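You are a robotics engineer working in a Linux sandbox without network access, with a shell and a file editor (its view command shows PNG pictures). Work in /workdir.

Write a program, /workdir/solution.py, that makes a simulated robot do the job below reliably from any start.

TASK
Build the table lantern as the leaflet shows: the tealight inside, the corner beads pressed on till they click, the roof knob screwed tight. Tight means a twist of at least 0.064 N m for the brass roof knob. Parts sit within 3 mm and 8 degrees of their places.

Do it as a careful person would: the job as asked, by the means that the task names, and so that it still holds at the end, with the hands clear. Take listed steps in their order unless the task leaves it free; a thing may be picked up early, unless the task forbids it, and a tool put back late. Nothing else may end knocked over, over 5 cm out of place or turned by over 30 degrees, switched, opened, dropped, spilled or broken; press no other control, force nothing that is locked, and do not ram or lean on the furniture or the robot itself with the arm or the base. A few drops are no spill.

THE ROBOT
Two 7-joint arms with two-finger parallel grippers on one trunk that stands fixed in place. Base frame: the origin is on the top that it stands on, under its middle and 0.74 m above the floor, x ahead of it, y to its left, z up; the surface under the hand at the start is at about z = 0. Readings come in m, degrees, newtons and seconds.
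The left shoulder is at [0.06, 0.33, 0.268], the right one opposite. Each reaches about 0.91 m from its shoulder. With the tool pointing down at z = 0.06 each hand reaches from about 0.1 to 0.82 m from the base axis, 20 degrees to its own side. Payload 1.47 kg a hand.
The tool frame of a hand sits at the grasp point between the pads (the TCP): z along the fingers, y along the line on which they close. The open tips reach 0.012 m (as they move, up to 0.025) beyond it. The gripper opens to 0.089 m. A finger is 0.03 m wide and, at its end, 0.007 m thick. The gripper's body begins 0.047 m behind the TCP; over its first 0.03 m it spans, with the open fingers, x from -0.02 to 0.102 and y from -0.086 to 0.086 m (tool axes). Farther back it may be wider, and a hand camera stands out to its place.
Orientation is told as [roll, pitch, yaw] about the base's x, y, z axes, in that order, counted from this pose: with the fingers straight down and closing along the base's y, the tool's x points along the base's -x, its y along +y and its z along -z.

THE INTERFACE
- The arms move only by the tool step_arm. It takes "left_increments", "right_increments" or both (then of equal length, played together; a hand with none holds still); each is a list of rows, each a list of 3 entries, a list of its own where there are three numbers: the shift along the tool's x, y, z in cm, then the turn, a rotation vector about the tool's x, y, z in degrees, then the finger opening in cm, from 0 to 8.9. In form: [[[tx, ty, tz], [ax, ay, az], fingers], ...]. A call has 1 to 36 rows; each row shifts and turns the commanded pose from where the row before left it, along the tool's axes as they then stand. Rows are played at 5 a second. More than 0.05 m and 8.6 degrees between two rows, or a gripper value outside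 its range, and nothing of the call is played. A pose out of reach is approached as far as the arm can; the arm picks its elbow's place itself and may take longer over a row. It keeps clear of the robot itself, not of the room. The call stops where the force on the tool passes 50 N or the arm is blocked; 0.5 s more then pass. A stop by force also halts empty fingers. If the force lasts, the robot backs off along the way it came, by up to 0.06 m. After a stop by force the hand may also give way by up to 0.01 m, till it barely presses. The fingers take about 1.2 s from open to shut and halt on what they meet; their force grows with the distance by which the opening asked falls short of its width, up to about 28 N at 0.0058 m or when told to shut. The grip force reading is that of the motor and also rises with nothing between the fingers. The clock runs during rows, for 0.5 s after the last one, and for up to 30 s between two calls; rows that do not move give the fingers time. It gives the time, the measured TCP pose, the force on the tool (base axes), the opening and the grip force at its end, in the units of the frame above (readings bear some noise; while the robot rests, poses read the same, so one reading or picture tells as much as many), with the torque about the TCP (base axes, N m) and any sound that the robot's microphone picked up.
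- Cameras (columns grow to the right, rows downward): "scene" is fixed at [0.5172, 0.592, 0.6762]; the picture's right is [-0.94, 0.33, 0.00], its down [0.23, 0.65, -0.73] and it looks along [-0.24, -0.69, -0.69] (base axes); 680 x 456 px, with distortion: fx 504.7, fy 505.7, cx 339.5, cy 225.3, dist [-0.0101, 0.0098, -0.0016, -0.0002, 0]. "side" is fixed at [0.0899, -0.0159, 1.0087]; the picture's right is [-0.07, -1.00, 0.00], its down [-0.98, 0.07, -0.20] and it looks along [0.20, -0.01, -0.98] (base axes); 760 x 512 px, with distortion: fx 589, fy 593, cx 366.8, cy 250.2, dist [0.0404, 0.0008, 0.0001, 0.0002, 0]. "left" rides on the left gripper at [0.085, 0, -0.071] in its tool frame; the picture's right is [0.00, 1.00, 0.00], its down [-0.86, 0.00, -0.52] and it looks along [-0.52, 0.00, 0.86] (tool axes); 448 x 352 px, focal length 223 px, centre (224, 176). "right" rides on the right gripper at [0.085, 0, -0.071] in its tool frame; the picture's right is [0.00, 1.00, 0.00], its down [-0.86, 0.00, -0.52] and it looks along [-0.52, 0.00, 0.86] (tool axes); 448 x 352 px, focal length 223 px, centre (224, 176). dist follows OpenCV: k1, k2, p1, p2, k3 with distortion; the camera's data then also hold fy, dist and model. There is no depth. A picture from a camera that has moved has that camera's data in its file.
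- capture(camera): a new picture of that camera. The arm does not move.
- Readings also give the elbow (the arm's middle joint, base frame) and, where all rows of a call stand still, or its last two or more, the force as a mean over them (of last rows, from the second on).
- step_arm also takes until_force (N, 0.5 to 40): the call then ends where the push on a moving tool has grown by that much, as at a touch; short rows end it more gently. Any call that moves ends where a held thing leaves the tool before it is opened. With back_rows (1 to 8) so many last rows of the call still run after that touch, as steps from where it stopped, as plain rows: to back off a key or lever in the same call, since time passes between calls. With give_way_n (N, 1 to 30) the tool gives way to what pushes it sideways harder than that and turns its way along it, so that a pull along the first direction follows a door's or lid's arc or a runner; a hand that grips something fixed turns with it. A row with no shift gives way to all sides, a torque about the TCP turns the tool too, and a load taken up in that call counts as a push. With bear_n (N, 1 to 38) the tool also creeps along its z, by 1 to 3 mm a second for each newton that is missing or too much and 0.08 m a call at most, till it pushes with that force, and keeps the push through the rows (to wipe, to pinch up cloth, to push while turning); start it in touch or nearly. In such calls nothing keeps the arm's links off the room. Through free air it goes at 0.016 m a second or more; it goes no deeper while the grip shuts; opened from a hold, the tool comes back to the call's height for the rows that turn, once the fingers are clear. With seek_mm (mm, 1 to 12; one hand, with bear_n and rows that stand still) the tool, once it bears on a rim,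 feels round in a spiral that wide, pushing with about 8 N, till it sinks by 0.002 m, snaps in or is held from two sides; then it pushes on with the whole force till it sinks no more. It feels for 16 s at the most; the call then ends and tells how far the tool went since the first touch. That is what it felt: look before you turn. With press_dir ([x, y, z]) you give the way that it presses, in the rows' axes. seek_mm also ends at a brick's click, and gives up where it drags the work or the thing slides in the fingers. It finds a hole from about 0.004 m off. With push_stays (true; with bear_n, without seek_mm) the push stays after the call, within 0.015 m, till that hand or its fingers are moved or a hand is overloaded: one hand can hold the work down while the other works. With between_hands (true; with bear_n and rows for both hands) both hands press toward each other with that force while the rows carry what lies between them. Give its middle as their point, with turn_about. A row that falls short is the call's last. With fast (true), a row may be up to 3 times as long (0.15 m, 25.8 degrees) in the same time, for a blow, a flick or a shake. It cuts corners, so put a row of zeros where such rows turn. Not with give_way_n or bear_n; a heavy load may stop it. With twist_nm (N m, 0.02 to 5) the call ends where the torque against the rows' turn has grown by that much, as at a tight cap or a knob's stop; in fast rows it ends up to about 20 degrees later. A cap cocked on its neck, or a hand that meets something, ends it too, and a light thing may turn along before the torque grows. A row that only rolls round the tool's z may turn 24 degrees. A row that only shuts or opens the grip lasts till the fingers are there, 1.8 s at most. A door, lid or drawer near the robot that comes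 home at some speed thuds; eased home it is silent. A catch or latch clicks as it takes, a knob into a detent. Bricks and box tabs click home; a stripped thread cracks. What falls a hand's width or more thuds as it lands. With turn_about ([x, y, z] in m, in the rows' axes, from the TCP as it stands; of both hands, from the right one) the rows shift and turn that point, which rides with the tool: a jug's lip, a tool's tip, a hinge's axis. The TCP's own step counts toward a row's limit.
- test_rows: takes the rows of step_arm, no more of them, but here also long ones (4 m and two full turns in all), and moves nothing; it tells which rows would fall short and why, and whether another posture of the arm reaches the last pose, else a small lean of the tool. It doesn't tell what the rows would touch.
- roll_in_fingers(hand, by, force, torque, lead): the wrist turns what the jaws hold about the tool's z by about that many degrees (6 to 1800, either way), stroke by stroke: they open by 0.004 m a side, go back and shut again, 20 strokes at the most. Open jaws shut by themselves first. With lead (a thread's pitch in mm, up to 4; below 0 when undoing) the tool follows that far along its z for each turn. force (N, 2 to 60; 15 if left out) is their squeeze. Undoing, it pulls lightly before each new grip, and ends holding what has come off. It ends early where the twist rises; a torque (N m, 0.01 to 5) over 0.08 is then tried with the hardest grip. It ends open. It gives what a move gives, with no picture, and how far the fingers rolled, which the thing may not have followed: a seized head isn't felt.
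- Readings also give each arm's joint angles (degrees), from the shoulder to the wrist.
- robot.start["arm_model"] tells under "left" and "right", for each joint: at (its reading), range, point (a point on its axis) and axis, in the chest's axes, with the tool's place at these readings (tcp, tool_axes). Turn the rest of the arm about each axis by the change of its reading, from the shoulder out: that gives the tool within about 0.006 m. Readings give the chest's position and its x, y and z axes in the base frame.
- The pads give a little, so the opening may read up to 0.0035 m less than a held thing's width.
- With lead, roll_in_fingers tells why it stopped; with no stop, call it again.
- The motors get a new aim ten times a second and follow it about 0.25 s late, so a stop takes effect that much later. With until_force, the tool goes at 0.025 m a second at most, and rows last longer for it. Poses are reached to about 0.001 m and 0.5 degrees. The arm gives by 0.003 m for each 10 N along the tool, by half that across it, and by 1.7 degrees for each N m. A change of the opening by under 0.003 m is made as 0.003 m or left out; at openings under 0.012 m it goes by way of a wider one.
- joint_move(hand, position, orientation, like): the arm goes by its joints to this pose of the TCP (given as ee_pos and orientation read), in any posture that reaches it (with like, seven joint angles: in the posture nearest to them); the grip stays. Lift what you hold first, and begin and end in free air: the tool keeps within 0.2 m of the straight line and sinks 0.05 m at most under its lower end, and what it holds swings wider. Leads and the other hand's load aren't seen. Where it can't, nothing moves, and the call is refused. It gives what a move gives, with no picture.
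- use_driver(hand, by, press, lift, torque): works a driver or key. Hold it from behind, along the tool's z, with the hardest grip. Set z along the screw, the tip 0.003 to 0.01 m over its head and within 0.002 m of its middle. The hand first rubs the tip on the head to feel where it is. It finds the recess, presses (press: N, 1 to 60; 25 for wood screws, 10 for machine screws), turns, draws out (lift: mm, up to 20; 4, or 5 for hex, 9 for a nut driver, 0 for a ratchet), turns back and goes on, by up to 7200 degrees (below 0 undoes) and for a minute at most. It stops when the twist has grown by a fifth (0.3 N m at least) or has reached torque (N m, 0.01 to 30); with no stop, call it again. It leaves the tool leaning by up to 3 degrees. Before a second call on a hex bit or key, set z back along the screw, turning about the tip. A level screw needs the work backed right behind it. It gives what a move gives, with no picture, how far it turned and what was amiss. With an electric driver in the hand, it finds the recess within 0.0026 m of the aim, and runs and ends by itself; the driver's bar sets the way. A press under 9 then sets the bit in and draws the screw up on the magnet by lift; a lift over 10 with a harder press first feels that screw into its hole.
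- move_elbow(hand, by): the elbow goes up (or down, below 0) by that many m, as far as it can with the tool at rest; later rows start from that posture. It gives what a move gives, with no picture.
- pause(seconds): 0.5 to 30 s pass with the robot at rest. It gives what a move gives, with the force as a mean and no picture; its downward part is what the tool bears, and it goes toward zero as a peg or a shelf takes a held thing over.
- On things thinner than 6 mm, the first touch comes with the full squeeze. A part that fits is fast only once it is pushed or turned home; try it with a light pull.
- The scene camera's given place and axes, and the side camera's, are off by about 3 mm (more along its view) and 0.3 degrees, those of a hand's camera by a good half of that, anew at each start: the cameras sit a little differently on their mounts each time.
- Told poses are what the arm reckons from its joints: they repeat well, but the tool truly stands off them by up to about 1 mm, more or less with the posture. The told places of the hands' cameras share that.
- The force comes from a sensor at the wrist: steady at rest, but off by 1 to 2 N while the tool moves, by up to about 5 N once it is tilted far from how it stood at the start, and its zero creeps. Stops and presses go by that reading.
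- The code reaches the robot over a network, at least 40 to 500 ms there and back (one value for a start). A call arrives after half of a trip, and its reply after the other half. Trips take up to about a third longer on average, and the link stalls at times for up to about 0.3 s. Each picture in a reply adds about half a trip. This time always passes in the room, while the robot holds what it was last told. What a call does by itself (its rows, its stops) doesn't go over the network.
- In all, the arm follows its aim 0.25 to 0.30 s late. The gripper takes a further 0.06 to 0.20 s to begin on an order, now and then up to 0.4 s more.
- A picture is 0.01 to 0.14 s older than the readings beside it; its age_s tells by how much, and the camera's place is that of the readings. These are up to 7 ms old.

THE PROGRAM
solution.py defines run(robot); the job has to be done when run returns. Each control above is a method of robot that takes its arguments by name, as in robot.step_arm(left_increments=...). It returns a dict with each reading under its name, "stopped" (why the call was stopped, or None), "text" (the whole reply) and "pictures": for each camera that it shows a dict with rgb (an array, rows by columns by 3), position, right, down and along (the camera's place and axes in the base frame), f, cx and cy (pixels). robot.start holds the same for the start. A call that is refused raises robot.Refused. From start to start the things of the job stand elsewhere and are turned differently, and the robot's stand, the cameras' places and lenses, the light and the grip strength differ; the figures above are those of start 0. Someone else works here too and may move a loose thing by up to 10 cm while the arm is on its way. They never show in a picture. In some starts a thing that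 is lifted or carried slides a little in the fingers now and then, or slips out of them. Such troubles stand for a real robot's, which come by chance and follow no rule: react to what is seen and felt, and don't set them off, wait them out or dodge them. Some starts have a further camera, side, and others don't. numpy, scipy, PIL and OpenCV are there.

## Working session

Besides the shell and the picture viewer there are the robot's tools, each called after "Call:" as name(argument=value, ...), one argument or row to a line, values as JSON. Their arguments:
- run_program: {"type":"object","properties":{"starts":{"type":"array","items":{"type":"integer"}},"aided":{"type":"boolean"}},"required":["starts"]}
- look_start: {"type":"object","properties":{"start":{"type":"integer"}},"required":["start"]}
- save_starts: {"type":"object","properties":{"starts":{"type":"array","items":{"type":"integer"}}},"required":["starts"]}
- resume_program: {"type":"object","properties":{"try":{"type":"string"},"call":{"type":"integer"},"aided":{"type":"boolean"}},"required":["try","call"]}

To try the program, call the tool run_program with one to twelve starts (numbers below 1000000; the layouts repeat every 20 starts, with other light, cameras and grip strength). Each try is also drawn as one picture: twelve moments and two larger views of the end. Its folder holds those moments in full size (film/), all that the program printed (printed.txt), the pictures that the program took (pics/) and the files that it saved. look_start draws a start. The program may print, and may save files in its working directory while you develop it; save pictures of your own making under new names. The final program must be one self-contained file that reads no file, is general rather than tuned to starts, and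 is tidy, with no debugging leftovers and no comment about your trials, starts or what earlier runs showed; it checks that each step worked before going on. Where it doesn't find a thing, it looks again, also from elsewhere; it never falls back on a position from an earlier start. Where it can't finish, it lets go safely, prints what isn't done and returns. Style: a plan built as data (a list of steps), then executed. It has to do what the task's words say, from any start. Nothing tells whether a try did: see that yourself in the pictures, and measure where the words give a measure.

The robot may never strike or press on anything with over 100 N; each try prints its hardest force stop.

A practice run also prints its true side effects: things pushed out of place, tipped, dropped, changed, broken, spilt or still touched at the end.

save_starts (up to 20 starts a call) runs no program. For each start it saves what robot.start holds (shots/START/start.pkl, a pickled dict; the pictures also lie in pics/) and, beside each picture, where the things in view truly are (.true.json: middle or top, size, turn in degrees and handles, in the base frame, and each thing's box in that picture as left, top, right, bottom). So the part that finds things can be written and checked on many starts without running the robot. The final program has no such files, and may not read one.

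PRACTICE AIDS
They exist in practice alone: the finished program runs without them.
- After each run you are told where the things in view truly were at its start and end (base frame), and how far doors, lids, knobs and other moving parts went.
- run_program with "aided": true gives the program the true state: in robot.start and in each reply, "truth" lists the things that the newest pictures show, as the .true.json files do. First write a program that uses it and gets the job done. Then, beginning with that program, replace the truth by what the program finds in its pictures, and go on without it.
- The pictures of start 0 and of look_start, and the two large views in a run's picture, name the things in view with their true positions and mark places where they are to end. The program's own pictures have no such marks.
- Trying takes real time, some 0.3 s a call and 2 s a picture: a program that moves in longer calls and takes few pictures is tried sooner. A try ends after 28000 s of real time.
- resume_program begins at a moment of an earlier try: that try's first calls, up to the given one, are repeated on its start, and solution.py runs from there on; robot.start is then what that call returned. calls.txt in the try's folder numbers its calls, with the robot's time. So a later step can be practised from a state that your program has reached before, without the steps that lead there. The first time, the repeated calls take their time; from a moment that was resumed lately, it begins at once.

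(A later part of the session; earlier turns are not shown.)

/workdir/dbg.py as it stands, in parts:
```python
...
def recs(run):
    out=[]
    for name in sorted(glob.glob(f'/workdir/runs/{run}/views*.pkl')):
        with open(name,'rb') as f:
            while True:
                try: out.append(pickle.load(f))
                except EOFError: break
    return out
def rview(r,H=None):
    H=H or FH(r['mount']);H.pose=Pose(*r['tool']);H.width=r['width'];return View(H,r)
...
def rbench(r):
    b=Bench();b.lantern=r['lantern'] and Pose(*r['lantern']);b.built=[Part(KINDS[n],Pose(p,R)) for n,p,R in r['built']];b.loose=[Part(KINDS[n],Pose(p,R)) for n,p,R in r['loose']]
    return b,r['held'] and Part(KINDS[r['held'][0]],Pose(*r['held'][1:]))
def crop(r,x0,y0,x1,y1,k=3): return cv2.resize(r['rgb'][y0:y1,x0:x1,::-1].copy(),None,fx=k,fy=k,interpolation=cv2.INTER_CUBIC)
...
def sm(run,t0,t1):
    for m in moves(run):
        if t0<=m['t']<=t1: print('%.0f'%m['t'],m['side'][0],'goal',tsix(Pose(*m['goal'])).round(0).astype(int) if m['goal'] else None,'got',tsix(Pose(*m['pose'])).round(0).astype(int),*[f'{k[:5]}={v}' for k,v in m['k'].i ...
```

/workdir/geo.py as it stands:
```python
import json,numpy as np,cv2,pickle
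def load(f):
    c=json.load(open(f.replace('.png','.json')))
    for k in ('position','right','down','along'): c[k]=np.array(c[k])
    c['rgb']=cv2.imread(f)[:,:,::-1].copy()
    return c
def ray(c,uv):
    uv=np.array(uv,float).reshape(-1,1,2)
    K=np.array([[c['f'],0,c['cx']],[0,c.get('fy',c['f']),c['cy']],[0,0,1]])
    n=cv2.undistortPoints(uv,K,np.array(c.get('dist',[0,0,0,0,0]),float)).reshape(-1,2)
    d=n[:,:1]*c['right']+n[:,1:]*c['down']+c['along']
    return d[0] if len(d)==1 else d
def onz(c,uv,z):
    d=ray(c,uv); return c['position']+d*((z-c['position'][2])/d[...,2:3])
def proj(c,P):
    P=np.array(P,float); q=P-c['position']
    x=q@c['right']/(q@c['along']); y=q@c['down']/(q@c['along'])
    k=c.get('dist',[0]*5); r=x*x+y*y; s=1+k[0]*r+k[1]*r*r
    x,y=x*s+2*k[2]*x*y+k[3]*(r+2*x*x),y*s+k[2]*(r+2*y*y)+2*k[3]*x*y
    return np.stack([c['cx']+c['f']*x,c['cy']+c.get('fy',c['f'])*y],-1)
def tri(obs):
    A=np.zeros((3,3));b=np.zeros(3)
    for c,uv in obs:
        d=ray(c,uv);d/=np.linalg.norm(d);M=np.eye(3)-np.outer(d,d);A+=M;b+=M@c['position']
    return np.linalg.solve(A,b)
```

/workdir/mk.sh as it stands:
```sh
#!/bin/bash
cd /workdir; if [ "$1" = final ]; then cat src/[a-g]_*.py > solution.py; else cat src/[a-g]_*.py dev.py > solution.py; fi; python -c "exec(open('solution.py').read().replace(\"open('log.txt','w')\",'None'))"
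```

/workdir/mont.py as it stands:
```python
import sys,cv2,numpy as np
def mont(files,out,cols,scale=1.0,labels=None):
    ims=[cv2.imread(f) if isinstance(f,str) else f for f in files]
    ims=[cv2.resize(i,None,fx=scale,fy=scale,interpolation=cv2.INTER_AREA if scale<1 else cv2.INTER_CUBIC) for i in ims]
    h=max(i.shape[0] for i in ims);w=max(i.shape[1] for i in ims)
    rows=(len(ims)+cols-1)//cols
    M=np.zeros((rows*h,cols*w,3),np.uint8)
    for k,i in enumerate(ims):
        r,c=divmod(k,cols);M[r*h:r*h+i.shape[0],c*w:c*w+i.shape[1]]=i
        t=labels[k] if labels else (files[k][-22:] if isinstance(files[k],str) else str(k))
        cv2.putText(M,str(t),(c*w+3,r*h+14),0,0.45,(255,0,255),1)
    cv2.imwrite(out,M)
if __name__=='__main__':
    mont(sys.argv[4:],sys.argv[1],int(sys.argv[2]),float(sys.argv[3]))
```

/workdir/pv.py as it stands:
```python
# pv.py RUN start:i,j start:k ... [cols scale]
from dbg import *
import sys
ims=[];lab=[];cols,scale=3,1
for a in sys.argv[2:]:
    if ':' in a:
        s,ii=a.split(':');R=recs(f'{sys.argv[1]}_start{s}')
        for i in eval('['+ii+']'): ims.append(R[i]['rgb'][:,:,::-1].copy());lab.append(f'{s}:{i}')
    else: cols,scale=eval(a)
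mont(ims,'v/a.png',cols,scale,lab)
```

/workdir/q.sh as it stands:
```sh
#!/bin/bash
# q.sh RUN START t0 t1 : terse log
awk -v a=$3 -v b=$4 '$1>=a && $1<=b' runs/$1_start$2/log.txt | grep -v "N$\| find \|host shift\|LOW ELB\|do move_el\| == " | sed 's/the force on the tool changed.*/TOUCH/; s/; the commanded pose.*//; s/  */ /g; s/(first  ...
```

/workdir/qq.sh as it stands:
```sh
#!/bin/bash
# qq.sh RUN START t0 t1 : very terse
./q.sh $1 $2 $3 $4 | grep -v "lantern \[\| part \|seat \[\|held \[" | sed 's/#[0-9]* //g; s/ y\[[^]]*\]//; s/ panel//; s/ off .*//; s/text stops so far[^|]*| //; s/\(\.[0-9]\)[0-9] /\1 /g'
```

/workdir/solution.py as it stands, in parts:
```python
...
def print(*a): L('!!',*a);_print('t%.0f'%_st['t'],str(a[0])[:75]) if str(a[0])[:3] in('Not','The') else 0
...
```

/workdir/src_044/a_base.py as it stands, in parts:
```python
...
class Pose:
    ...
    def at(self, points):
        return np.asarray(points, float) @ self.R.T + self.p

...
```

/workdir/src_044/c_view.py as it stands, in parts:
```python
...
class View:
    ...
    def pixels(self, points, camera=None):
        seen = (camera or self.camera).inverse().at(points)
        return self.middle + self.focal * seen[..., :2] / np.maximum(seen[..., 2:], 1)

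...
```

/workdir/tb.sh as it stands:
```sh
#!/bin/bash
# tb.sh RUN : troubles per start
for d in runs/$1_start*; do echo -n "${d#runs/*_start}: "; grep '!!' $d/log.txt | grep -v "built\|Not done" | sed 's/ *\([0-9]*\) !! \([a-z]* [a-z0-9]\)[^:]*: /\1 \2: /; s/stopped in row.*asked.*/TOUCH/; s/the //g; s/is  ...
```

Call:
run_program(
  starts=[127,128,129,130,131,132,133,134,135,136,137,138],
)

```text
start 127: the program ran to its end; ended at 1068 s after 560 calls; force stops 0; side effects: none; picture: runs/046_start127/film.png
truly, at the start (base frame, m): lantern base middle [0.35, 0.041, 0.066], turned -92.0 degrees; brass tealight dish middle [0.322, -0.075, 0.007], turned 163.0 degrees; tealight middle [0.221, -0.043, 0.009], turned -161.0 degrees; grooved post middle [0.445, 0.323, 0.062], turned 95.0 degrees; grooved post middle [0.451, 0.27, 0.062], turned -175.0 degrees; grooved post middle [0.456, 0.216, 0.062], turned 95.0 degrees; grooved post middle [0.461, 0.162, 0.062], turned -175.0 degrees; red window panel middle [0.494, -0.157, 0.052], turned -90.0 degrees; yellow window panel middle [0.414, -0.273, 0.052], turned -90.0 degrees; green window panel middle [0.494, -0.273, 0.052], turned -90.0 degrees; blue window panel middle [0.414, -0.157, 0.052], turned -90.0 degrees; square frame middle [0.319, 0.216, 0.019], turned -86.0 degrees; copper roof middle [0.292, -0.311, 0.029], turned -114.0 degrees; white corner bead middle [0.173, 0.143, 0.008], turned -147.0 degrees; white corner bead middle [0.502, 0.025, 0.008], turned 17.0 degrees; white corner bead middle [0.459, -0.017, 0.008], turned -37.0 degrees
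truly, at the end (base frame, m): lantern base middle [0.355, 0.041, 0.066], turned -92.0 degrees; brass tealight dish middle [0.355, 0.04, 0.021], turned -169.0 degrees; tealight middle [0.354, 0.04, 0.026], turned -133.0 degrees; grooved post middle [0.403, -0.012, 0.064], turned 88.0 degrees; grooved post middle [0.407, 0.089, 0.064], turned 178.0 degrees; grooved post middle [0.307, 0.093, 0.064], turned -92.0 degrees; grooved post middle [0.303, -0.007, 0.064], turned -3.0 degrees; red window panel middle [0.305, 0.043, 0.066], turned 88.0 degrees; yellow window panel middle [0.353, -0.01, 0.066], turned 178.0 degrees; green window panel middle [0.405, 0.039, 0.066], turned -92.0 degrees; blue window panel middle [0.357, 0.09, 0.066], turned -2.0 degrees; square frame middle [0.355, 0.041, 0.119], turned -92.0 degrees; copper roof middle [0.355, 0.041, 0.145], turned -93.0 degrees; white corner bead middle [0.307, 0.093, 0.131], turned -149.0 degrees; white corner bead middle [0.303, -0.007, 0.131], turned -15.0 degrees; white corner bead middle [0.403, -0.011, 0.131], turned -40.0 degrees
t1068 The lantern is built.

start 128: the program ran to its end; ended at 1121 s after 553 calls; force stops 0; side effects: none; picture: runs/046_start128/film.png
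truly, at the start (base frame, m): lantern base middle [0.387, -0.193, 0.066], turned 91.0 degrees; brass tealight dish middle [0.219, -0.165, 0.007], turned -31.0 degrees; tealight middle [0.348, -0.441, 0.009], turned -6.0 degrees; grooved post middle [0.474, 0.099, 0.062], turned 88.0 degrees; grooved post middle [0.472, 0.045, 0.062], turned 178.0 degrees; grooved post middle [0.471, -0.009, 0.062], turned 88.0 degrees; grooved post middle [0.469, -0.063, 0.062], turned 178.0 degrees; red window panel middle [0.494, -0.357, 0.052], turned -90.0 degrees; yellow window panel middle [0.415, -0.473, 0.052], turned -90.0 degrees; green window panel middle [0.494, -0.473, 0.052], turned -90.0 degrees; blue window panel middle [0.415, -0.357, 0.052], turned -90.0 degrees; square frame middle [0.261, -0.012, 0.019], turned -89.0 degrees; copper roof middle [0.162, -0.486, 0.029], turned -77.0 degrees; white corner bead middle [0.261, -0.354, 0.008], turned -65.0 degrees; white corner bead middle [0.489, -0.2, 0.008], turned -74.0 degrees; white corner bead middle [0.376, 0.052, 0.008], turned 148.0 degrees
truly, at the end (base frame, m): lantern base middle [0.35, -0.191, 0.066], turned 90.0 degrees; brass tealight dish middle [0.351, -0.192, 0.021], turned -32.0 degrees; tealight middle [0.351, -0.192, 0.026], turned 54.0 degrees; grooved post middle [0.401, -0.141, 0.064], turned 180.0 degrees; grooved post middle [0.301, -0.141, 0.064], turned -90.0 degrees; grooved post middle [0.3, -0.241, 0.064], turned -1.0 degrees; grooved post middle [0.401, -0.241, 0.064], turned 90.0 degrees; red window panel middle [0.301, -0.191, 0.066], turned -90.0 degrees; yellow window panel middle [0.35, -0.241, 0.066], turned 0.0 degrees; green window panel middle [0.401, -0.192, 0.066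], turned -90.0 degrees; blue window panel middle [0.35, -0.141, 0.066], turned 0.0 degrees; square frame middle [0.351, -0.191, 0.119], turned -90.0 degrees; copper roof middle [0.351, -0.191, 0.145], turned -1.0 degrees; white corner bead middle [0.3, -0.141, 0.131], turned -20.0 degrees; white corner bead middle [0.4, -0.241, 0.131], turned -84.0 degrees; white corner bead middle [0.4, -0.141, 0.131], turned 126.0 degrees
t1121 The lantern is built.

start 129: the program ran to its end; ended at 1171 s after 619 calls; force stops 0; side effects: none; picture: runs/046_start129/film.png
truly, at the start (base frame, m): lantern base middle [0.232, -0.019, 0.066], turned 80.0 degrees; brass tealight dish middle [0.183, -0.314, 0.007], turned -14.0 degrees; tealight middle [0.091, -0.157, 0.009], turned 148.0 degrees; grooved post middle [0.384, 0.232, 0.062], turned 96.0 degrees; grooved post middle [0.39, 0.178, 0.062], turned -174.0 degrees; grooved post middle [0.395, 0.125, 0.062], turned 96.0 degrees; grooved post middle [0.401, 0.071, 0.062], turned -174.0 degrees; red window panel middle [0.45, -0.232, 0.052], turned -91.0 degrees; yellow window panel middle [0.367, -0.346, 0.052], turned -91.0 degrees; green window panel middle [0.447, -0.348, 0.052], turned -91.0 degrees; blue window panel middle [0.37, -0.23, 0.052], turned -91.0 degrees; square frame middle [0.206, 0.178, 0.019], turned -60.0 degrees; copper roof middle [0.247, -0.43, 0.029], turned 56.0 degrees; white corner bead middle [0.247, -0.144, 0.008], turned -67.0 degrees; white corner bead middle [0.551, -0.318, 0.008], turned 173.0 degrees; white corner bead middle [0.28, -0.199, 0.008], turned -102.0 degrees
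truly, at the end (base frame, m): lantern base middle [0.234, -0.02, 0.066], turned 77.0 degrees; brass tealight dish middle [0.234, -0.02, 0.021], turned 32.0 degrees; tealight middle [0.234, -0.02, 0.026], turned 135.0 degrees; grooved post middle [0.272, -0.08, 0.064], turned 77.0 degrees; grooved post middle [0.197, 0.04, 0.064], turned -104.0 degrees; grooved post middle [0.174, -0.058, 0.064], turned -13.0 degrees; grooved post middle [0.294, 0.018, 0.064], turned 167.0 degrees; red window panel middle [0.185, -0.009, 0.066], turned -103.0 degrees; yellow window panel middle [0.223, -0.069, 0.066], turned -13.0 degrees; green window panel middle [0.283, -0.032, 0.066], turned 77.0 degrees; blue window panel middle [0.245, 0.029, 0.066], turned -13.0 degrees; square frame middle [0.235, -0.02, 0.119], turned -103.0 degrees; copper roof middle [0.235, -0.02, 0.145], turned 166.0 degrees; white corner bead middle [0.272, -0.08, 0.131], turned -21.0 degrees; white corner bead middle [0.174, -0.058, 0.131], turned -109.0 degrees; white corner bead middle [0.294, 0.017, 0.131], turned -79.0 degrees
t1171 The lantern is built.

start 130: the program ran to its end; ended at 1072 s after 560 calls; force stops 0; side effects: none; picture: runs/046_start130/film.png
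truly, at the start (base frame, m): lantern base middle [0.343, -0.02, 0.066], turned -89.0 degrees; brass tealight dish middle [0.336, -0.163, 0.007], turned -169.0 degrees; tealight middle [0.141, -0.084, 0.009], turned 52.0 degrees; grooved post middle [0.465, 0.299, 0.062], turned 98.0 degrees; grooved post middle [0.472, 0.245, 0.062], turned -172.0 degrees; grooved post middle [0.479, 0.192, 0.062], turned 98.0 degrees; grooved post middle [0.486, 0.138, 0.062], turned -172.0 degrees; red window panel middle [0.487, -0.174, 0.052], turned -89.0 degrees; yellow window panel middle [0.408, -0.291, 0.052], turned -89.0 degrees; green window panel middle [0.488, -0.29, 0.052], turned -89.0 degrees; blue window panel middle [0.407, -0.175, 0.052], turned -89.0 degrees; square frame middle [0.256, 0.218, 0.019], turned -59.0 degrees; copper roof middle [0.201, -0.263, 0.029], turned 168.0 degrees; white corner bead middle [0.469, -0.033, 0.008], turned 52.0 degrees; white corner bead middle [0.232, -0.108, 0.008], turned 0.0 degrees; white corner bead middle [0.55, -0.282, 0.008], turned 72.0 degrees
truly, at the end (base frame, m): lantern base middle [0.348, -0.023, 0.066], turned -90.0 degrees; brass tealight dish middle [0.348, -0.023, 0.021], turned -76.0 degrees; tealight middle [0.348, -0.022, 0.026], turned 57.0 degrees; grooved post middle [0.298, 0.028, 0.064], turned -89.0 degrees; grooved post middle [0.398, 0.028, 0.064], turned -179.0 degrees; grooved post middle [0.298, -0.073, 0.064], turned 0.0 degrees; grooved post middle [0.398, -0.073, 0.064], turned 90.0 degrees; red window panel middle [0.298, -0.023, 0.066], turned 90.0 degrees; yellow window panel middle [0.348, -0.073, 0.066], turned -180.0 degrees; green window panel middle [0.398, -0.023, 0.066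], turned -90.0 degrees; blue window panel middle [0.348, 0.028, 0.066], turned 0.0 degrees; square frame middle [0.348, -0.023, 0.119], turned -90.0 degrees; copper roof middle [0.348, -0.023, 0.145], turned 180.0 degrees; white corner bead middle [0.398, -0.072, 0.131], turned 40.0 degrees; white corner bead middle [0.298, -0.073, 0.131], turned -7.0 degrees; white corner bead middle [0.398, 0.028, 0.131], turned 101.0 degrees
t1072 The lantern is built.

start 131: the program ran to its end; ended at 1239 s after 634 calls; force stops 0; side effects: none; picture: runs/046_start131/film.png
truly, at the start (base frame, m): lantern base middle [0.233, 0.014, 0.066], turned -99.0 degrees; brass tealight dish middle [0.33, -0.287, 0.007], turned 52.0 degrees; tealight middle [0.406, -0.027, 0.009], turned -29.0 degrees; grooved post middle [0.476, 0.285, 0.062], turned 91.0 degrees; grooved post middle [0.477, 0.231, 0.062], turned -179.0 degrees; grooved post middle [0.478, 0.177, 0.062], turned 91.0 degrees; grooved post middle [0.479, 0.123, 0.062], turned -179.0 degrees; red window panel middle [0.494, -0.157, 0.052], turned -90.0 degrees; yellow window panel middle [0.414, -0.273, 0.052], turned -90.0 degrees; green window panel middle [0.494, -0.273, 0.052], turned -90.0 degrees; blue window panel middle [0.414, -0.157, 0.052], turned -90.0 degrees; square frame middle [0.262, 0.207, 0.019], turned -61.0 degrees; copper roof middle [0.215, -0.226, 0.029], turned 80.0 degrees; white corner bead middle [0.382, 0.238, 0.008], turned -40.0 degrees; white corner bead middle [0.302, -0.163, 0.008], turned 56.0 degrees; white corner bead middle [0.58, -0.262, 0.008], turned -111.0 degrees
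truly, at the end (base frame, m): lantern base middle [0.16, -0.007, 0.066], turned -98.0 degrees; brass tealight dish middle [0.16, -0.007, 0.021], turned -106.0 degrees; tealight middle [0.16, -0.007, 0.026], turned -2.0 degrees; grooved post middle [0.217, 0.036, 0.064], turned 173.0 degrees; grooved post middle [0.118, 0.05, 0.064], turned -98.0 degrees; grooved post middle [0.104, -0.049, 0.064], turned -8.0 degrees; grooved post middle [0.203, -0.063, 0.064], turned 171.0 degrees; red window panel middle [0.111, 0.0, 0.066], turned -98.0 degrees; yellow window panel middle [0.153, -0.056, 0.066], turned 172.0 degrees; green window panel middle [0.21, -0.014, 0.066], turned -98.0 degrees; blue window panel middle [0.167, 0.043, 0.066], turned -8.0 degrees; square frame middle [0.16, -0.007, 0.119], turned -99.0 degrees; copper roof middle [0.16, -0.007, 0.145], turned 81.0 degrees; white corner bead middle [0.202, -0.063, 0.131], turned -107.0 degrees; white corner bead middle [0.217, 0.036, 0.131], turned 76.0 degrees; white corner bead middle [0.118, 0.05, 0.131], turned -29.0 degrees
t1238 The lantern is built.

start 132: the program ran to its end; ended at 1056 s after 553 calls; force stops 0; side effects: none; picture: runs/046_start132/film.png
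truly, at the start (base frame, m): lantern base middle [0.218, 0.018, 0.066], turned -149.0 degrees; brass tealight dish middle [-0.009, -0.184, 0.007], turned 161.0 degrees; tealight middle [0.049, -0.103, 0.009], turned 165.0 degrees; grooved post middle [0.332, 0.318, 0.062], turned 92.0 degrees; grooved post middle [0.334, 0.264, 0.062], turned -178.0 degrees; grooved post middle [0.337, 0.21, 0.062], turned 92.0 degrees; grooved post middle [0.339, 0.156, 0.062], turned -178.0 degrees; red window panel middle [0.396, -0.185, 0.052], turned -88.0 degrees; yellow window panel middle [0.32, -0.304, 0.052], turned -88.0 degrees; green window panel middle [0.4, -0.301, 0.052], turned -88.0 degrees; blue window panel middle [0.316, -0.188, 0.052], turned -88.0 degrees; square frame middle [0.217, 0.21, 0.019], turned -90.0 degrees; copper roof middle [0.223, -0.364, 0.029], turned 178.0 degrees; white corner bead middle [0.125, 0.158, 0.008], turned 134.0 degrees; white corner bead middle [0.391, 0.018, 0.008], turned -75.0 degrees; white corner bead middle [0.387, -0.028, 0.008], turned -124.0 degrees
truly, at the end (base frame, m): lantern base middle [0.223, 0.021, 0.066], turned -151.0 degrees; brass tealight dish middle [0.223, 0.02, 0.021], turned 44.0 degrees; tealight middle [0.223, 0.02, 0.026], turned 134.0 degrees; grooved post middle [0.291, 0.002, 0.064], turned 119.0 degrees; grooved post middle [0.204, -0.047, 0.064], turned 29.0 degrees; grooved post middle [0.155, 0.04, 0.064], turned -61.0 degrees; grooved post middle [0.242, 0.089, 0.064], turned -151.0 degrees; red window panel middle [0.179, -0.004, 0.066], turned -60.0 degrees; yellow window panel middle [0.247, -0.023, 0.066], turned -150.0 degrees; green window panel middle [0.266, 0.045, 0.066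], turned -61.0 degrees; blue window panel middle [0.198, 0.064, 0.066], turned -151.0 degrees; square frame middle [0.223, 0.021, 0.119], turned -150.0 degrees; copper roof middle [0.223, 0.021, 0.145], turned -151.0 degrees; white corner bead middle [0.291, 0.002, 0.131], turned -171.0 degrees; white corner bead middle [0.204, -0.048, 0.131], turned -47.0 degrees; white corner bead middle [0.155, 0.04, 0.131], turned -99.0 degrees
t1056 The lantern is built.

start 133: the program ran to its end; ended at 1178 s after 621 calls; force stops 0; side effects: none; picture: runs/046_start133/film.png
truly, at the start (base frame, m): lantern base middle [0.301, -0.034, 0.066], turned -93.0 degrees; brass tealight dish middle [0.012, -0.094, 0.007], turned -77.0 degrees; tealight middle [0.164, -0.167, 0.009], turned -133.0 degrees; grooved post middle [0.431, 0.261, 0.062], turned 79.0 degrees; grooved post middle [0.42, 0.208, 0.062], turned 169.0 degrees; grooved post middle [0.41, 0.155, 0.062], turned 79.0 degrees; grooved post middle [0.399, 0.102, 0.062], turned 169.0 degrees; red window panel middle [0.445, -0.207, 0.052], turned -90.0 degrees; yellow window panel middle [0.365, -0.323, 0.052], turned -90.0 degrees; green window panel middle [0.444, -0.323, 0.052], turned -90.0 degrees; blue window panel middle [0.365, -0.207, 0.052], turned -90.0 degrees; square frame middle [0.193, 0.165, 0.019], turned -104.0 degrees; copper roof middle [0.188, -0.336, 0.029], turned -179.0 degrees; white corner bead middle [0.405, -0.082, 0.008], turned 45.0 degrees; white corner bead middle [0.274, -0.202, 0.008], turned -33.0 degrees; white corner bead middle [0.409, -0.021, 0.008], turned 112.0 degrees
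truly, at the end (base frame, m): lantern base middle [0.306, -0.034, 0.066], turned -94.0 degrees; brass tealight dish middle [0.305, -0.034, 0.021], turned -140.0 degrees; tealight middle [0.305, -0.034, 0.026], turned -77.0 degrees; grooved post middle [0.352, -0.087, 0.064], turned 86.0 degrees; grooved post middle [0.252, -0.081, 0.064], turned -5.0 degrees; grooved post middle [0.259, 0.02, 0.064], turned -94.0 degrees; grooved post middle [0.359, 0.013, 0.064], turned 177.0 degrees; red window panel middle [0.256, -0.03, 0.066], turned -93.0 degrees; yellow window panel middle [0.302, -0.084, 0.066], turned 176.0 degrees; green window panel middle [0.356, -0.037, 0.066], turned 86.0 degrees; blue window panel middle [0.309, 0.016, 0.066], turned -4.0 degrees; square frame middle [0.306, -0.034, 0.119], turned -94.0 degrees; copper roof middle [0.306, -0.034, 0.145], turned 175.0 degrees; white corner bead middle [0.252, -0.081, 0.131], turned 72.0 degrees; white corner bead middle [0.359, 0.013, 0.131], turned -37.0 degrees; white corner bead middle [0.352, -0.087, 0.131], turned 109.0 degrees
t1178 The lantern is built.

start 134: the program ran to its end; ended at 1157 s after 549 calls; force stops 0; side effects: none; picture: runs/046_start134/film.png
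truly, at the start (base frame, m): lantern base middle [0.322, 0.018, 0.066], turned 169.0 degrees; brass tealight dish middle [0.347, -0.249, 0.007], turned 179.0 degrees; tealight middle [0.558, -0.256, 0.009], turned -2.0 degrees; grooved post middle [0.495, 0.227, 0.062], turned 90.0 degrees; grooved post middle [0.494, 0.173, 0.062], turned 180.0 degrees; grooved post middle [0.494, 0.119, 0.062], turned 90.0 degrees; grooved post middle [0.494, 0.065, 0.062], turned 180.0 degrees; red window panel middle [0.494, -0.157, 0.052], turned -90.0 degrees; yellow window panel middle [0.414, -0.273, 0.052], turned -90.0 degrees; green window panel middle [0.494, -0.273, 0.052], turned -90.0 degrees; blue window panel middle [0.414, -0.157, 0.052], turned -90.0 degrees; square frame middle [0.359, 0.253, 0.019], turned -114.0 degrees; copper roof middle [0.205, -0.353, 0.029], turned 165.0 degrees; white corner bead middle [0.325, -0.137, 0.008], turned 8.0 degrees; white corner bead middle [0.362, -0.168, 0.008], turned 37.0 degrees; white corner bead middle [0.484, -0.041, 0.008], turned 126.0 degrees
truly, at the end (base frame, m): lantern base middle [0.323, 0.017, 0.066], turned 169.0 degrees; brass tealight dish middle [0.323, 0.018, 0.021], turned -103.0 degrees; tealight middle [0.322, 0.018, 0.026], turned 74.0 degrees; grooved post middle [0.283, 0.077, 0.064], turned -102.0 degrees; grooved post middle [0.264, -0.021, 0.064], turned -11.0 degrees; grooved post middle [0.362, -0.042, 0.064], turned 78.0 degrees; grooved post middle [0.382, 0.056, 0.064], turned 168.0 degrees; red window panel middle [0.273, 0.027, 0.066], turned -101.0 degrees; yellow window panel middle [0.313, -0.031, 0.066], turned -12.0 degrees; green window panel middle [0.372, 0.008, 0.066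], turned -101.0 degrees; blue window panel middle [0.332, 0.066, 0.066], turned -12.0 degrees; square frame middle [0.323, 0.018, 0.119], turned -102.0 degrees; copper roof middle [0.323, 0.018, 0.145], turned -102.0 degrees; white corner bead middle [0.382, 0.057, 0.131], turned 26.0 degrees; white corner bead middle [0.284, 0.076, 0.131], turned 55.0 degrees; white corner bead middle [0.264, -0.022, 0.131], turned 114.0 degrees
t1157 The lantern is built.

start 135: the program ran to its end; ended at 1221 s after 634 calls; force stops 0; side effects: none; picture: runs/046_start135/film.png
truly, at the start (base frame, m): lantern base middle [0.337, -0.031, 0.066], turned -95.0 degrees; brass tealight dish middle [0.214, -0.08, 0.007], turned -120.0 degrees; tealight middle [0.27, -0.192, 0.009], turned -52.0 degrees; grooved post middle [0.434, 0.247, 0.062], turned 105.0 degrees; grooved post middle [0.448, 0.195, 0.062], turned -165.0 degrees; grooved post middle [0.463, 0.143, 0.062], turned 105.0 degrees; grooved post middle [0.477, 0.091, 0.062], turned -165.0 degrees; red window panel middle [0.48, -0.183, 0.052], turned -89.0 degrees; yellow window panel middle [0.403, -0.301, 0.052], turned -89.0 degrees; green window panel middle [0.482, -0.299, 0.052], turned -89.0 degrees; blue window panel middle [0.4, -0.185, 0.052], turned -89.0 degrees; square frame middle [0.317, 0.16, 0.019], turned -90.0 degrees; copper roof middle [0.259, -0.293, 0.029], turned 174.0 degrees; white corner bead middle [0.188, 0.162, 0.008], turned 132.0 degrees; white corner bead middle [0.439, -0.053, 0.008], turned -169.0 degrees; white corner bead middle [0.158, -0.207, 0.008], turned -98.0 degrees
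truly, at the end (base frame, m): lantern base middle [0.34, -0.033, 0.066], turned -97.0 degrees; brass tealight dish middle [0.34, -0.033, 0.021], turned -97.0 degrees; tealight middle [0.339, -0.033, 0.026], turned -62.0 degrees; grooved post middle [0.396, 0.011, 0.064], turned 173.0 degrees; grooved post middle [0.284, -0.076, 0.064], turned 82.0 degrees; grooved post middle [0.297, 0.023, 0.064], turned -97.0 degrees; grooved post middle [0.384, -0.089, 0.064], turned 83.0 degrees; red window panel middle [0.291, -0.026, 0.066], turned 83.0 degrees; yellow window panel middle [0.334, -0.083, 0.066], turned 173.0 degrees; green window panel middle [0.39, -0.039, 0.066], turned 83.0 degrees; blue window panel middle [0.346, 0.017, 0.066], turned -7.0 degrees; square frame middle [0.34, -0.032, 0.119], turned -97.0 degrees; copper roof middle [0.34, -0.032, 0.145], turned 172.0 degrees; white corner bead middle [0.396, 0.011, 0.131], turned 167.0 degrees; white corner bead middle [0.383, -0.089, 0.131], turned 16.0 degrees; white corner bead middle [0.297, 0.023, 0.131], turned -75.0 degrees
t1220 The lantern is built.

start 136: the program ran to its end; ended at 1064 s after 508 calls; force stops 0; side effects: none; picture: runs/046_start136/film.png
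truly, at the start (base frame, m): lantern base middle [0.364, -0.286, 0.066], turned -87.0 degrees; brass tealight dish middle [0.275, -0.527, 0.007], turned 155.0 degrees; tealight middle [0.292, -0.434, 0.009], turned 33.0 degrees; grooved post middle [0.445, 0.015, 0.062], turned 108.0 degrees; grooved post middle [0.462, -0.036, 0.062], turned -162.0 degrees; grooved post middle [0.478, -0.087, 0.062], turned 108.0 degrees; grooved post middle [0.495, -0.139, 0.062], turned -162.0 degrees; red window panel middle [0.473, -0.506, 0.052], turned -91.0 degrees; yellow window panel middle [0.392, -0.622, 0.052], turned -91.0 degrees; green window panel middle [0.472, -0.622, 0.052], turned -91.0 degrees; blue window panel middle [0.393, -0.506, 0.052], turned -91.0 degrees; square frame middle [0.245, -0.09, 0.019], turned -88.0 degrees; copper roof middle [0.07, -0.521, 0.029], turned -47.0 degrees; white corner bead middle [0.366, -0.171, 0.008], turned -50.0 degrees; white corner bead middle [0.222, -0.418, 0.008], turned 132.0 degrees; white corner bead middle [0.259, -0.37, 0.008], turned 88.0 degrees
truly, at the end (base frame, m): lantern base middle [0.372, -0.281, 0.066], turned -93.0 degrees; brass tealight dish middle [0.372, -0.28, 0.021], turned -177.0 degrees; tealight middle [0.372, -0.281, 0.026], turned 91.0 degrees; grooved post middle [0.319, -0.328, 0.064], turned -3.0 degrees; grooved post middle [0.324, -0.228, 0.064], turned -93.0 degrees; grooved post middle [0.424, -0.233, 0.064], turned 178.0 degrees; grooved post middle [0.419, -0.333, 0.064], turned 87.0 degrees; red window panel middle [0.321, -0.278, 0.066], turned -93.0 degrees; yellow window panel middle [0.37, -0.331, 0.066], turned -2.0 degrees; green window panel middle [0.422, -0.283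, 0.066], turned -93.0 degrees; blue window panel middle [0.374, -0.231, 0.066], turned 177.0 degrees; square frame middle [0.372, -0.281, 0.119], turned 177.0 degrees; copper roof middle [0.372, -0.281, 0.145], turned -4.0 degrees; white corner bead middle [0.32, -0.328, 0.131], turned -114.0 degrees; white corner bead middle [0.424, -0.233, 0.131], turned 127.0 degrees; white corner bead middle [0.324, -0.228, 0.131], turned 115.0 degrees
t1064 The lantern is built.

start 137: the program ran to its end; ended at 1191 s after 559 calls; force stops 0; side effects: none; picture: runs/046_start137/film.png
truly, at the start (base frame, m): lantern base middle [0.338, 0.03, 0.066], turned 96.0 degrees; brass tealight dish middle [0.224, -0.222, 0.007], turned 160.0 degrees; tealight middle [0.17, 0.016, 0.009], turned -110.0 degrees; grooved post middle [0.471, 0.292, 0.062], turned 91.0 degrees; grooved post middle [0.471, 0.238, 0.062], turned -179.0 degrees; grooved post middle [0.472, 0.184, 0.062], turned 91.0 degrees; grooved post middle [0.472, 0.13, 0.062], turned -179.0 degrees; red window panel middle [0.494, -0.157, 0.052], turned -90.0 degrees; yellow window panel middle [0.414, -0.273, 0.052], turned -90.0 degrees; green window panel middle [0.494, -0.273, 0.052], turned -90.0 degrees; blue window panel middle [0.414, -0.157, 0.052], turned -90.0 degrees; square frame middle [0.266, 0.229, 0.019], turned -81.0 degrees; copper roof middle [0.242, -0.354, 0.029], turned 95.0 degrees; white corner bead middle [0.473, -0.014, 0.008], turned -39.0 degrees; white corner bead middle [0.375, 0.315, 0.008], turned 96.0 degrees; white corner bead middle [0.185, -0.041, 0.008], turned 167.0 degrees
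truly, at the end (base frame, m): lantern base middle [0.344, 0.031, 0.066], turned 96.0 degrees; brass tealight dish middle [0.344, 0.031, 0.021], turned 141.0 degrees; tealight middle [0.344, 0.03, 0.026], turned -165.0 degrees; grooved post middle [0.389, 0.086, 0.064], turned -174.0 degrees; grooved post middle [0.289, 0.076, 0.064], turned -84.0 degrees; grooved post middle [0.299, -0.024, 0.064], turned 4.0 degrees; grooved post middle [0.399, -0.015, 0.064], turned 96.0 degrees; red window panel middle [0.295, 0.026, 0.066], turned 96.0 degrees; yellow window panel middle [0.349, -0.019, 0.066], turned -175.0 degrees; green window panel middle [0.394, 0.035, 0.066], turned -84.0 degrees; blue window panel middle [0.34, 0.08, 0.066], turned 6.0 degrees; square frame middle [0.344, 0.031, 0.119], turned -84.0 degrees; copper roof middle [0.344, 0.032, 0.145], turned -175.0 degrees; white corner bead middle [0.399, -0.014, 0.131], turned -61.0 degrees; white corner bead middle [0.299, -0.024, 0.131], turned 72.0 degrees; white corner bead middle [0.389, 0.085, 0.131], turned 174.0 degrees
t1191 The lantern is built.

start 138: the program ran to its end; ended at 1036 s after 503 calls; force stops 0; side effects: none; picture: runs/046_start138/film.png
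truly, at the start (base frame, m): lantern base middle [0.269, 0.016, 0.066], turned 93.0 degrees; brass tealight dish middle [0.099, -0.048, 0.007], turned -36.0 degrees; tealight middle [0.263, -0.169, 0.009], turned -148.0 degrees; grooved post middle [0.475, 0.32, 0.062], turned 78.0 degrees; grooved post middle [0.464, 0.267, 0.062], turned 168.0 degrees; grooved post middle [0.453, 0.214, 0.062], turned 78.0 degrees; grooved post middle [0.442, 0.162, 0.062], turned 168.0 degrees; red window panel middle [0.465, -0.173, 0.052], turned -85.0 degrees; yellow window panel middle [0.396, -0.296, 0.052], turned -85.0 degrees; green window panel middle [0.475, -0.288, 0.052], turned -85.0 degrees; blue window panel middle [0.385, -0.18, 0.052], turned -85.0 degrees; square frame middle [0.293, 0.206, 0.019], turned -78.0 degrees; copper roof middle [0.279, -0.336, 0.029], turned 35.0 degrees; white corner bead middle [0.474, 0.057, 0.008], turned 148.0 degrees; white corner bead middle [0.244, -0.101, 0.008], turned -172.0 degrees; white corner bead middle [0.598, -0.258, 0.008], turned 20.0 degrees
truly, at the end (base frame, m): lantern base middle [0.272, 0.016, 0.066], turned 89.0 degrees; brass tealight dish middle [0.273, 0.016, 0.021], turned -38.0 degrees; tealight middle [0.272, 0.016, 0.026], turned -119.0 degrees; grooved post middle [0.323, 0.065, 0.064], turned 179.0 degrees; grooved post middle [0.222, 0.066, 0.064], turned -91.0 degrees; grooved post middle [0.322, -0.035, 0.064], turned 89.0 degrees; grooved post middle [0.222, -0.034, 0.064], turned -1.0 degrees; red window panel middle [0.222, 0.016, 0.066], turned -90.0 degrees; yellow window panel middle [0.272, -0.034, 0.066], turned 0.0 degrees; blue window panel middle [0.272, 0.066, 0.066], turned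 -1.0 degrees; square frame middle [0.272, 0.016, 0.119], turned -91.0 degrees; copper roof middle [0.272, 0.016, 0.145], turned 89.0 degrees; white corner bead middle [0.323, 0.065, 0.131], turned 156.0 degrees; white corner bead middle [0.322, -0.035, 0.131], turned -113.0 degrees; white corner bead middle [0.223, 0.066, 0.131], turned 68.0 degrees; white corner bead middle [0.222, -0.034, 0.131], turned 127.0 degrees
t1035 The lantern is built.
```

```bash
cd /workdir; ./tb.sh 046; for s in 131 135; do t=$(grep '!! post' runs/046_start$s/log.txt | head -1 | awk '{print $1}'); ./qq.sh 046 $s $((t-35)) $((t+200)) | cut -c1-150; echo; done
```

```text
127: 
128: 750 bead 4: bead is out of reach;
129: 1066 knob s: knob gone;
130: 168 tealight i: tealight gone;
131: 75 calibrate t: base gone;422 post 4: post SLIP;666 red p: red panel is out of reach;
132: 
133: 176 tealight i: tealight gone;
134: 197 tealight i: tealight gone;
135: 210 post 1: post SLIP;
136: 
137: 156 dish i: TOUCH;177 dish i: dish gone;
138: 
 392 lower -0.7
 395 choose l post c[479.8 122.3 62. ] lean 0 z[0. 0. 1.]  tilt 0/0 w20)
 403 choose l post c[479.6 121.8 62. ] lean 0 z[0. 0. 1.]  tilt 0/0 w20)
 422 text heard: thud | stopped in row 8 left hand): the held thing left the tool
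 422 !! the post has left the fingers
 436 locate 2 post c[350.3 126. 12.7] lean 89 z[0.5 0.8 0.02] s0.9 
 480 locate 4 post c[352.2 125.9 11.3] lean 90 z[0.5 0.8 -0. ] s0.8 
 480 choose l post c[352.2 125.9 11.3] lean 90 z[-0.5 -0.8 0. ]  tilt 2/90 w20)
 504 barred right [374. 86. 314.] yaw -30 tilt 31
 504 barred right [254. 86. 314.] yaw -30 tilt 31
 553 lower -0.8
 557 choose r blue c[412.4 -156.9 51.5] lean 0 z[0. 0. 1.]  tilt 0/0 w3)
 588 lower 0.2
 592 choose r green c[494.2 -270.6 51.5] lean 0 z[0. 0. 1.]  tilt 0/0 w3)

 183 lower 0.8
 186 choose l post c[446.6 191.1 62. ] lean 0 z[0. 0. 1.]  tilt 0/0 w20)
 196 choose l post c[448.6 194.4 62. ] lean 0 z[0. 0. 1.]  tilt 0/0 w20)
 210 text stopped in row 3 left hand): the held thing left the tool
 210 !! the post has left the fingers
 225 locate 2 post c[485.1 154.3 28.4] lean 90 z[-0.8 0.5 -0. ] s0.9 
 264 locate 4 post c[485.9 155.4 22.8] lean 90 z[-0.8 0.5 0. ] s0.8 
 264 choose l post c[432.4 243.2 62. ] lean 0 z[0. 0. 1.]  tilt 0/0 w20)
 274 choose l post c[434.2 246.4 62. ] lean 0 z[0. 0. 1.]  tilt 0/0 w20)
 306 lower -0.3
 310 choose l post c[460.7 139. 62. ] lean 0 z[0. 0. 1.]  tilt 0/0 w20)
 318 choose l post c[462.5 141.7 62. ] lean 0 z[0. 0. 1.]  tilt 0/0 w20)
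 350 lower -1.2
 353 choose l post c[485.9 155.4 22.8] lean 90 z[-0.8 0.5 0. ]  tilt 30/60 w20)
```

```bash
cd /workdir && cat > t63.py <<'E'
from dbg import *
ims=[];lab=[]
for run in ('046_start131','046_start135'):
    R=recs(run)
    for n in (2,3,4):
        i=next(i for i,r in enumerate(R) if sum(b[0]=='post' for b in r['built'])==n)
        v=rview(R[i]);b,_=rbench(R[i]);c=v.pixels((b.lantern@b.built[-1].pose).at((0,0,100))).astype(int)
        ims.append(crop(R[i],c[0]-30,c[1]-70,c[0]+30,c[1]+25,4));lab.append(f'{run[-3:]} post{n}')
mont(ims,'v/a.png',6,1,lab)
sm('046_start131',417,423)
E
python t63.py; grep -c "post has left" runs/03[5-9]_*/log.txt runs/04*/log.txt | grep -v ":0" | sed 's/runs.//; s/.log.txt//' | tr '\n' ' '; ls runs/036_start0
```

```text
418 l goal [480 121 135   0   0 -89] got [480 121 135   0   0 -89] until=20  F [0.4, 0.1, -0.5] w 20 q7 120
419 l goal [480 121 252   0   0 -89] got [479 121 252   0   0 -89]  F [0.8, 0.0, -0.8] w 20 q7 117
420 l goal [480 121 252   0   0 -89] got [480 121 252   0   0 -89]  F [0.7, 0.0, -0.6] w 20 q7 117
422 l goal [182 -68 253   0   0 171] got [ 302   27  253    0    0 -142] STOP F [0.2, -0.1, -0.5] w 0 q7 82
035_start1:4 035_start2:4 035_start3:4 035_start5:1 036_start0:4 036_start3:4 037_start4:1 038_start64:1 039_start1:4 039_start2:4 039_start3:3 039_start4:1 039_start6:5 046_start131:1 046_start135:1 calls.txt
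film
film.png
log.txt
moves.pkl
pics
printed.txt
solution.py
views00.pkl
views01.pkl
```

View /workdir/v/a.png

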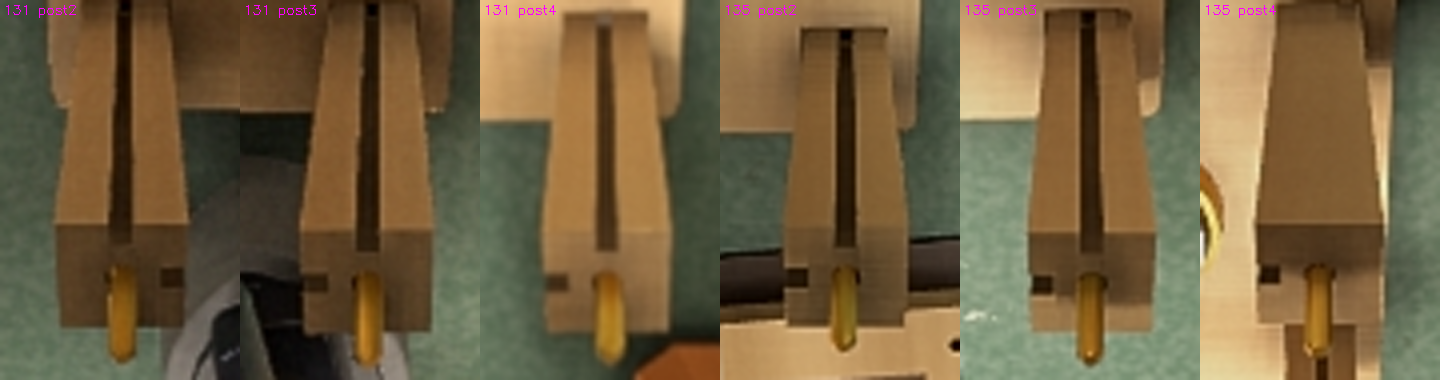

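```bash
cd /workdir; ./q.sh 046 137 135 250 150; python - <<'E'
from dbg import *
sm('046_start137',148,178)
E
python pv.py 046 137:13,14,15 3,1
```

```text
 135 choose r dish c[224.7 -223. 7. ] lean 0 z[0. 0. 1.] y[-0. 1. 0.]  tilt 0/0 w45)
#13  147 part dish [-1.06 0.4 0. ] s0.93  
 156 !! stopped in row 1 right hand): TOUCH
 167 choose r dish c[223.7 -222.6 7. ] lean 0 z[0. 0. 1.] y[-0. 1. 0.]  tilt 0/0 w45)
#14  177 part dish [0. 0. 0.] s0.00  FAIL
 177 !! the dish is not where it was
#15 #16  195 locate 2 dish c[254. -265.5 7.4] lean 0 z[0. 0. 1.] y[-0. 1. 0.] s0.95 
#17 #18 #19 #20  242 locate 4 dish c[255.8 -266.1 6.3] lean 0 z[0. 0. 1.] y[-0. 1. 0.] s0.93 
 242 choose r dish c[255.8 -266.1 6.3] lean 0 z[0. 0. 1.] y[-0. 1. 0.]  tilt 0/0 w45)
148 r goal [ 224 -223  130    0    0 -120] got [ 223 -222  129    0    0 -120]  F [0.0, 0.6, -0.4] w 62 q7 -64
155 r goal [ 224 -223   30    0    0 -120] got [ 223 -222   35    0    0 -120] until=4.0 STOP F [0.2, 0.5, 0.1] w 62 q7 13
156 r goal [ 224 -223   30    0    0 -120] got [ 224 -222   34    0    0 -120] until=4.0 STOP F [-0.2, 0.8, 2.0] w 62 q7 13
158 r goal None got [ 224 -222   34    0    0 -120] grip=76.1  F [0.2, 0.2, -0.8] w 76 q7 13
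167 r goal [ 224 -222  260    0    0 -120] got [ 223 -222  260    0    0 -120] until=25  F [0.6, 0.4, -0.9] w 76 q7 8
169 r goal [ 223 -222  260    0    0 -120] got [ 223 -222  260    0    0 -120]  F [0.5, 0.3, -1.0] w 76 q7 8
171 r goal [ 224 -223  260    0    0 -150] got [ 224 -222  259    0    0 -150] grip=62  F [0.6, 0.4, -0.8] w 62 q7 31
177 r goal [ 224 -223  130    0    0 -150] got [ 223 -222  130    0    0 -150] grip=62 until=6.0  F [0.1, 0.1, -0.4] w 62 q7 31
```

View /workdir/v/a.png

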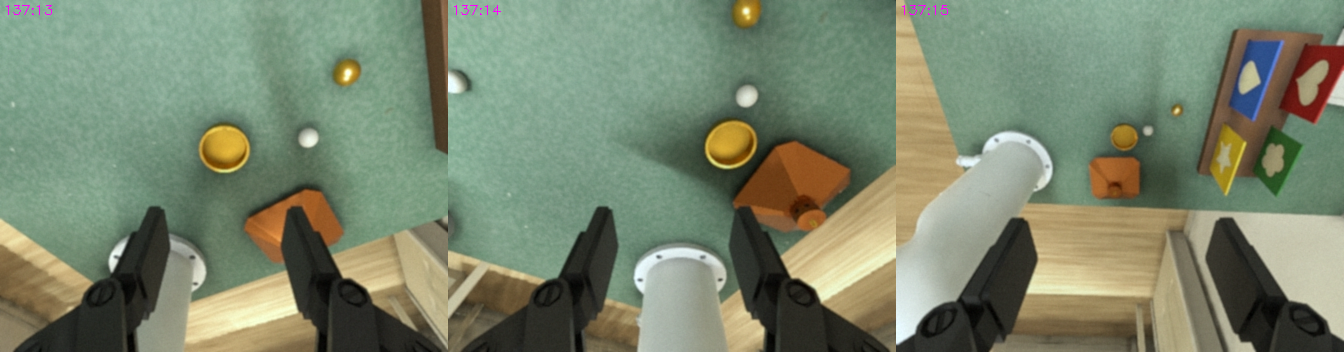

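```bash
cd /workdir && ./mk.sh final && cp solution.py final_a.py; wc -l solution.py; grep -n "open(\|pickle\|truth\|import \|print(\|time\." solution.py; awk 'length>120' solution.py | wc -l; grep -n "#" solution.py | grep -v -- "-----" | cut -c1-150 | sed 's/  */ /g'; python -c "import solution; print([s.name for s in solution.PLAN][:3], len(solution.PLAN))"
```

```text
1940 solution.py
5:import contextlib
6:import copy
7:import functools
8:import itertools
9:from collections.abc import Callable
10:from dataclasses import dataclass, replace
12:import cv2
13:import numpy as np
14:from scipy.spatial.transform import Rotation
1926:            print(f"{step.name}: {error}")
1937:            print("Not done: " + "; ".join(step.name for step in PLAN[number:]))
1940:    print("The lantern is built.")
0
134:# A solid is an array of boxes; each box is its middle, its three axes and its half sizes.
255: self.barred = [] # poses that have turned out to be beyond it
326: if "until_force" in options: # a tilted tool feels its own weight as it moves
355:# An edge sample is a point, its direction with the thing's inside to the left, and a tint:
356:# the mix of red, green and blue in which the inside is the brighter. A mix that sums to 0 is a hue, in light or shade.
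419:# Hue, saturation and brightness, once the table's felt has set the white balance.
582:# A part's frame lies in the middle of its underside, with z up.
592: tips: tuple # where the finger tips go
593: width: float # what they meet there
595: play: float # how far the part can slide before it falls
596: turns: tuple = (0,) # the turns of the tool that will do
598: inset: float = 0 # how much deeper than usual a tilted tool reaches
599: under: float = 0 # how much deeper the tips go where there is room under the part
609: grip: Grip = None # the grip in which it is fitted
610: spares: tuple = () # the grips in which it can be picked up when it has fallen over
611: symmetry: float = 0 # the least turn that leaves it the same; 0 for a round part
612: rest: float = 0 # how high it stands when it is laid out
613: turns: range = range(1) # the turns at which it is looked for
614: stances: tuple = ((0, 0, 0),) # turns that only a close look tells apart
615: alike: tuple = ((0, 0, 0),) # turns about its middle that keep its rough shape
616: motif: tuple = None # a point of its motif that is plain when the part is upside down
617: lean: float = .3 # how far it may lean where it stands
618: swing: float = 2 # how much of a swing between the pads a picture can tell
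619: sunk: float = -1 # how deep it stands in its rack
620: vivid: bool = False # its tint stands out against anything, not just against the felt
621: radius: float = 0 # of a ball, which stands on a flat that has the hole in it
755:# The posts come in a row on a dark board.
767:# The panels come in the slots of a second board, and the frame on the two rails of a third.
773:# The leaflet leans away from its lower edge.
786: hole: np.ndarray = None # the way that a ball's hole faces, unless it is underneath
800: taken: Pose = None # its pose when the fingers shut on it
801: ready: bool = True # it is held so that it can be fitted
1082:RAILS = 1.3 # the gap between finger tips that roll a ball, in its radii
['find the parts', "calibrate the hands' cameras", 'dish into the base'] 20
```

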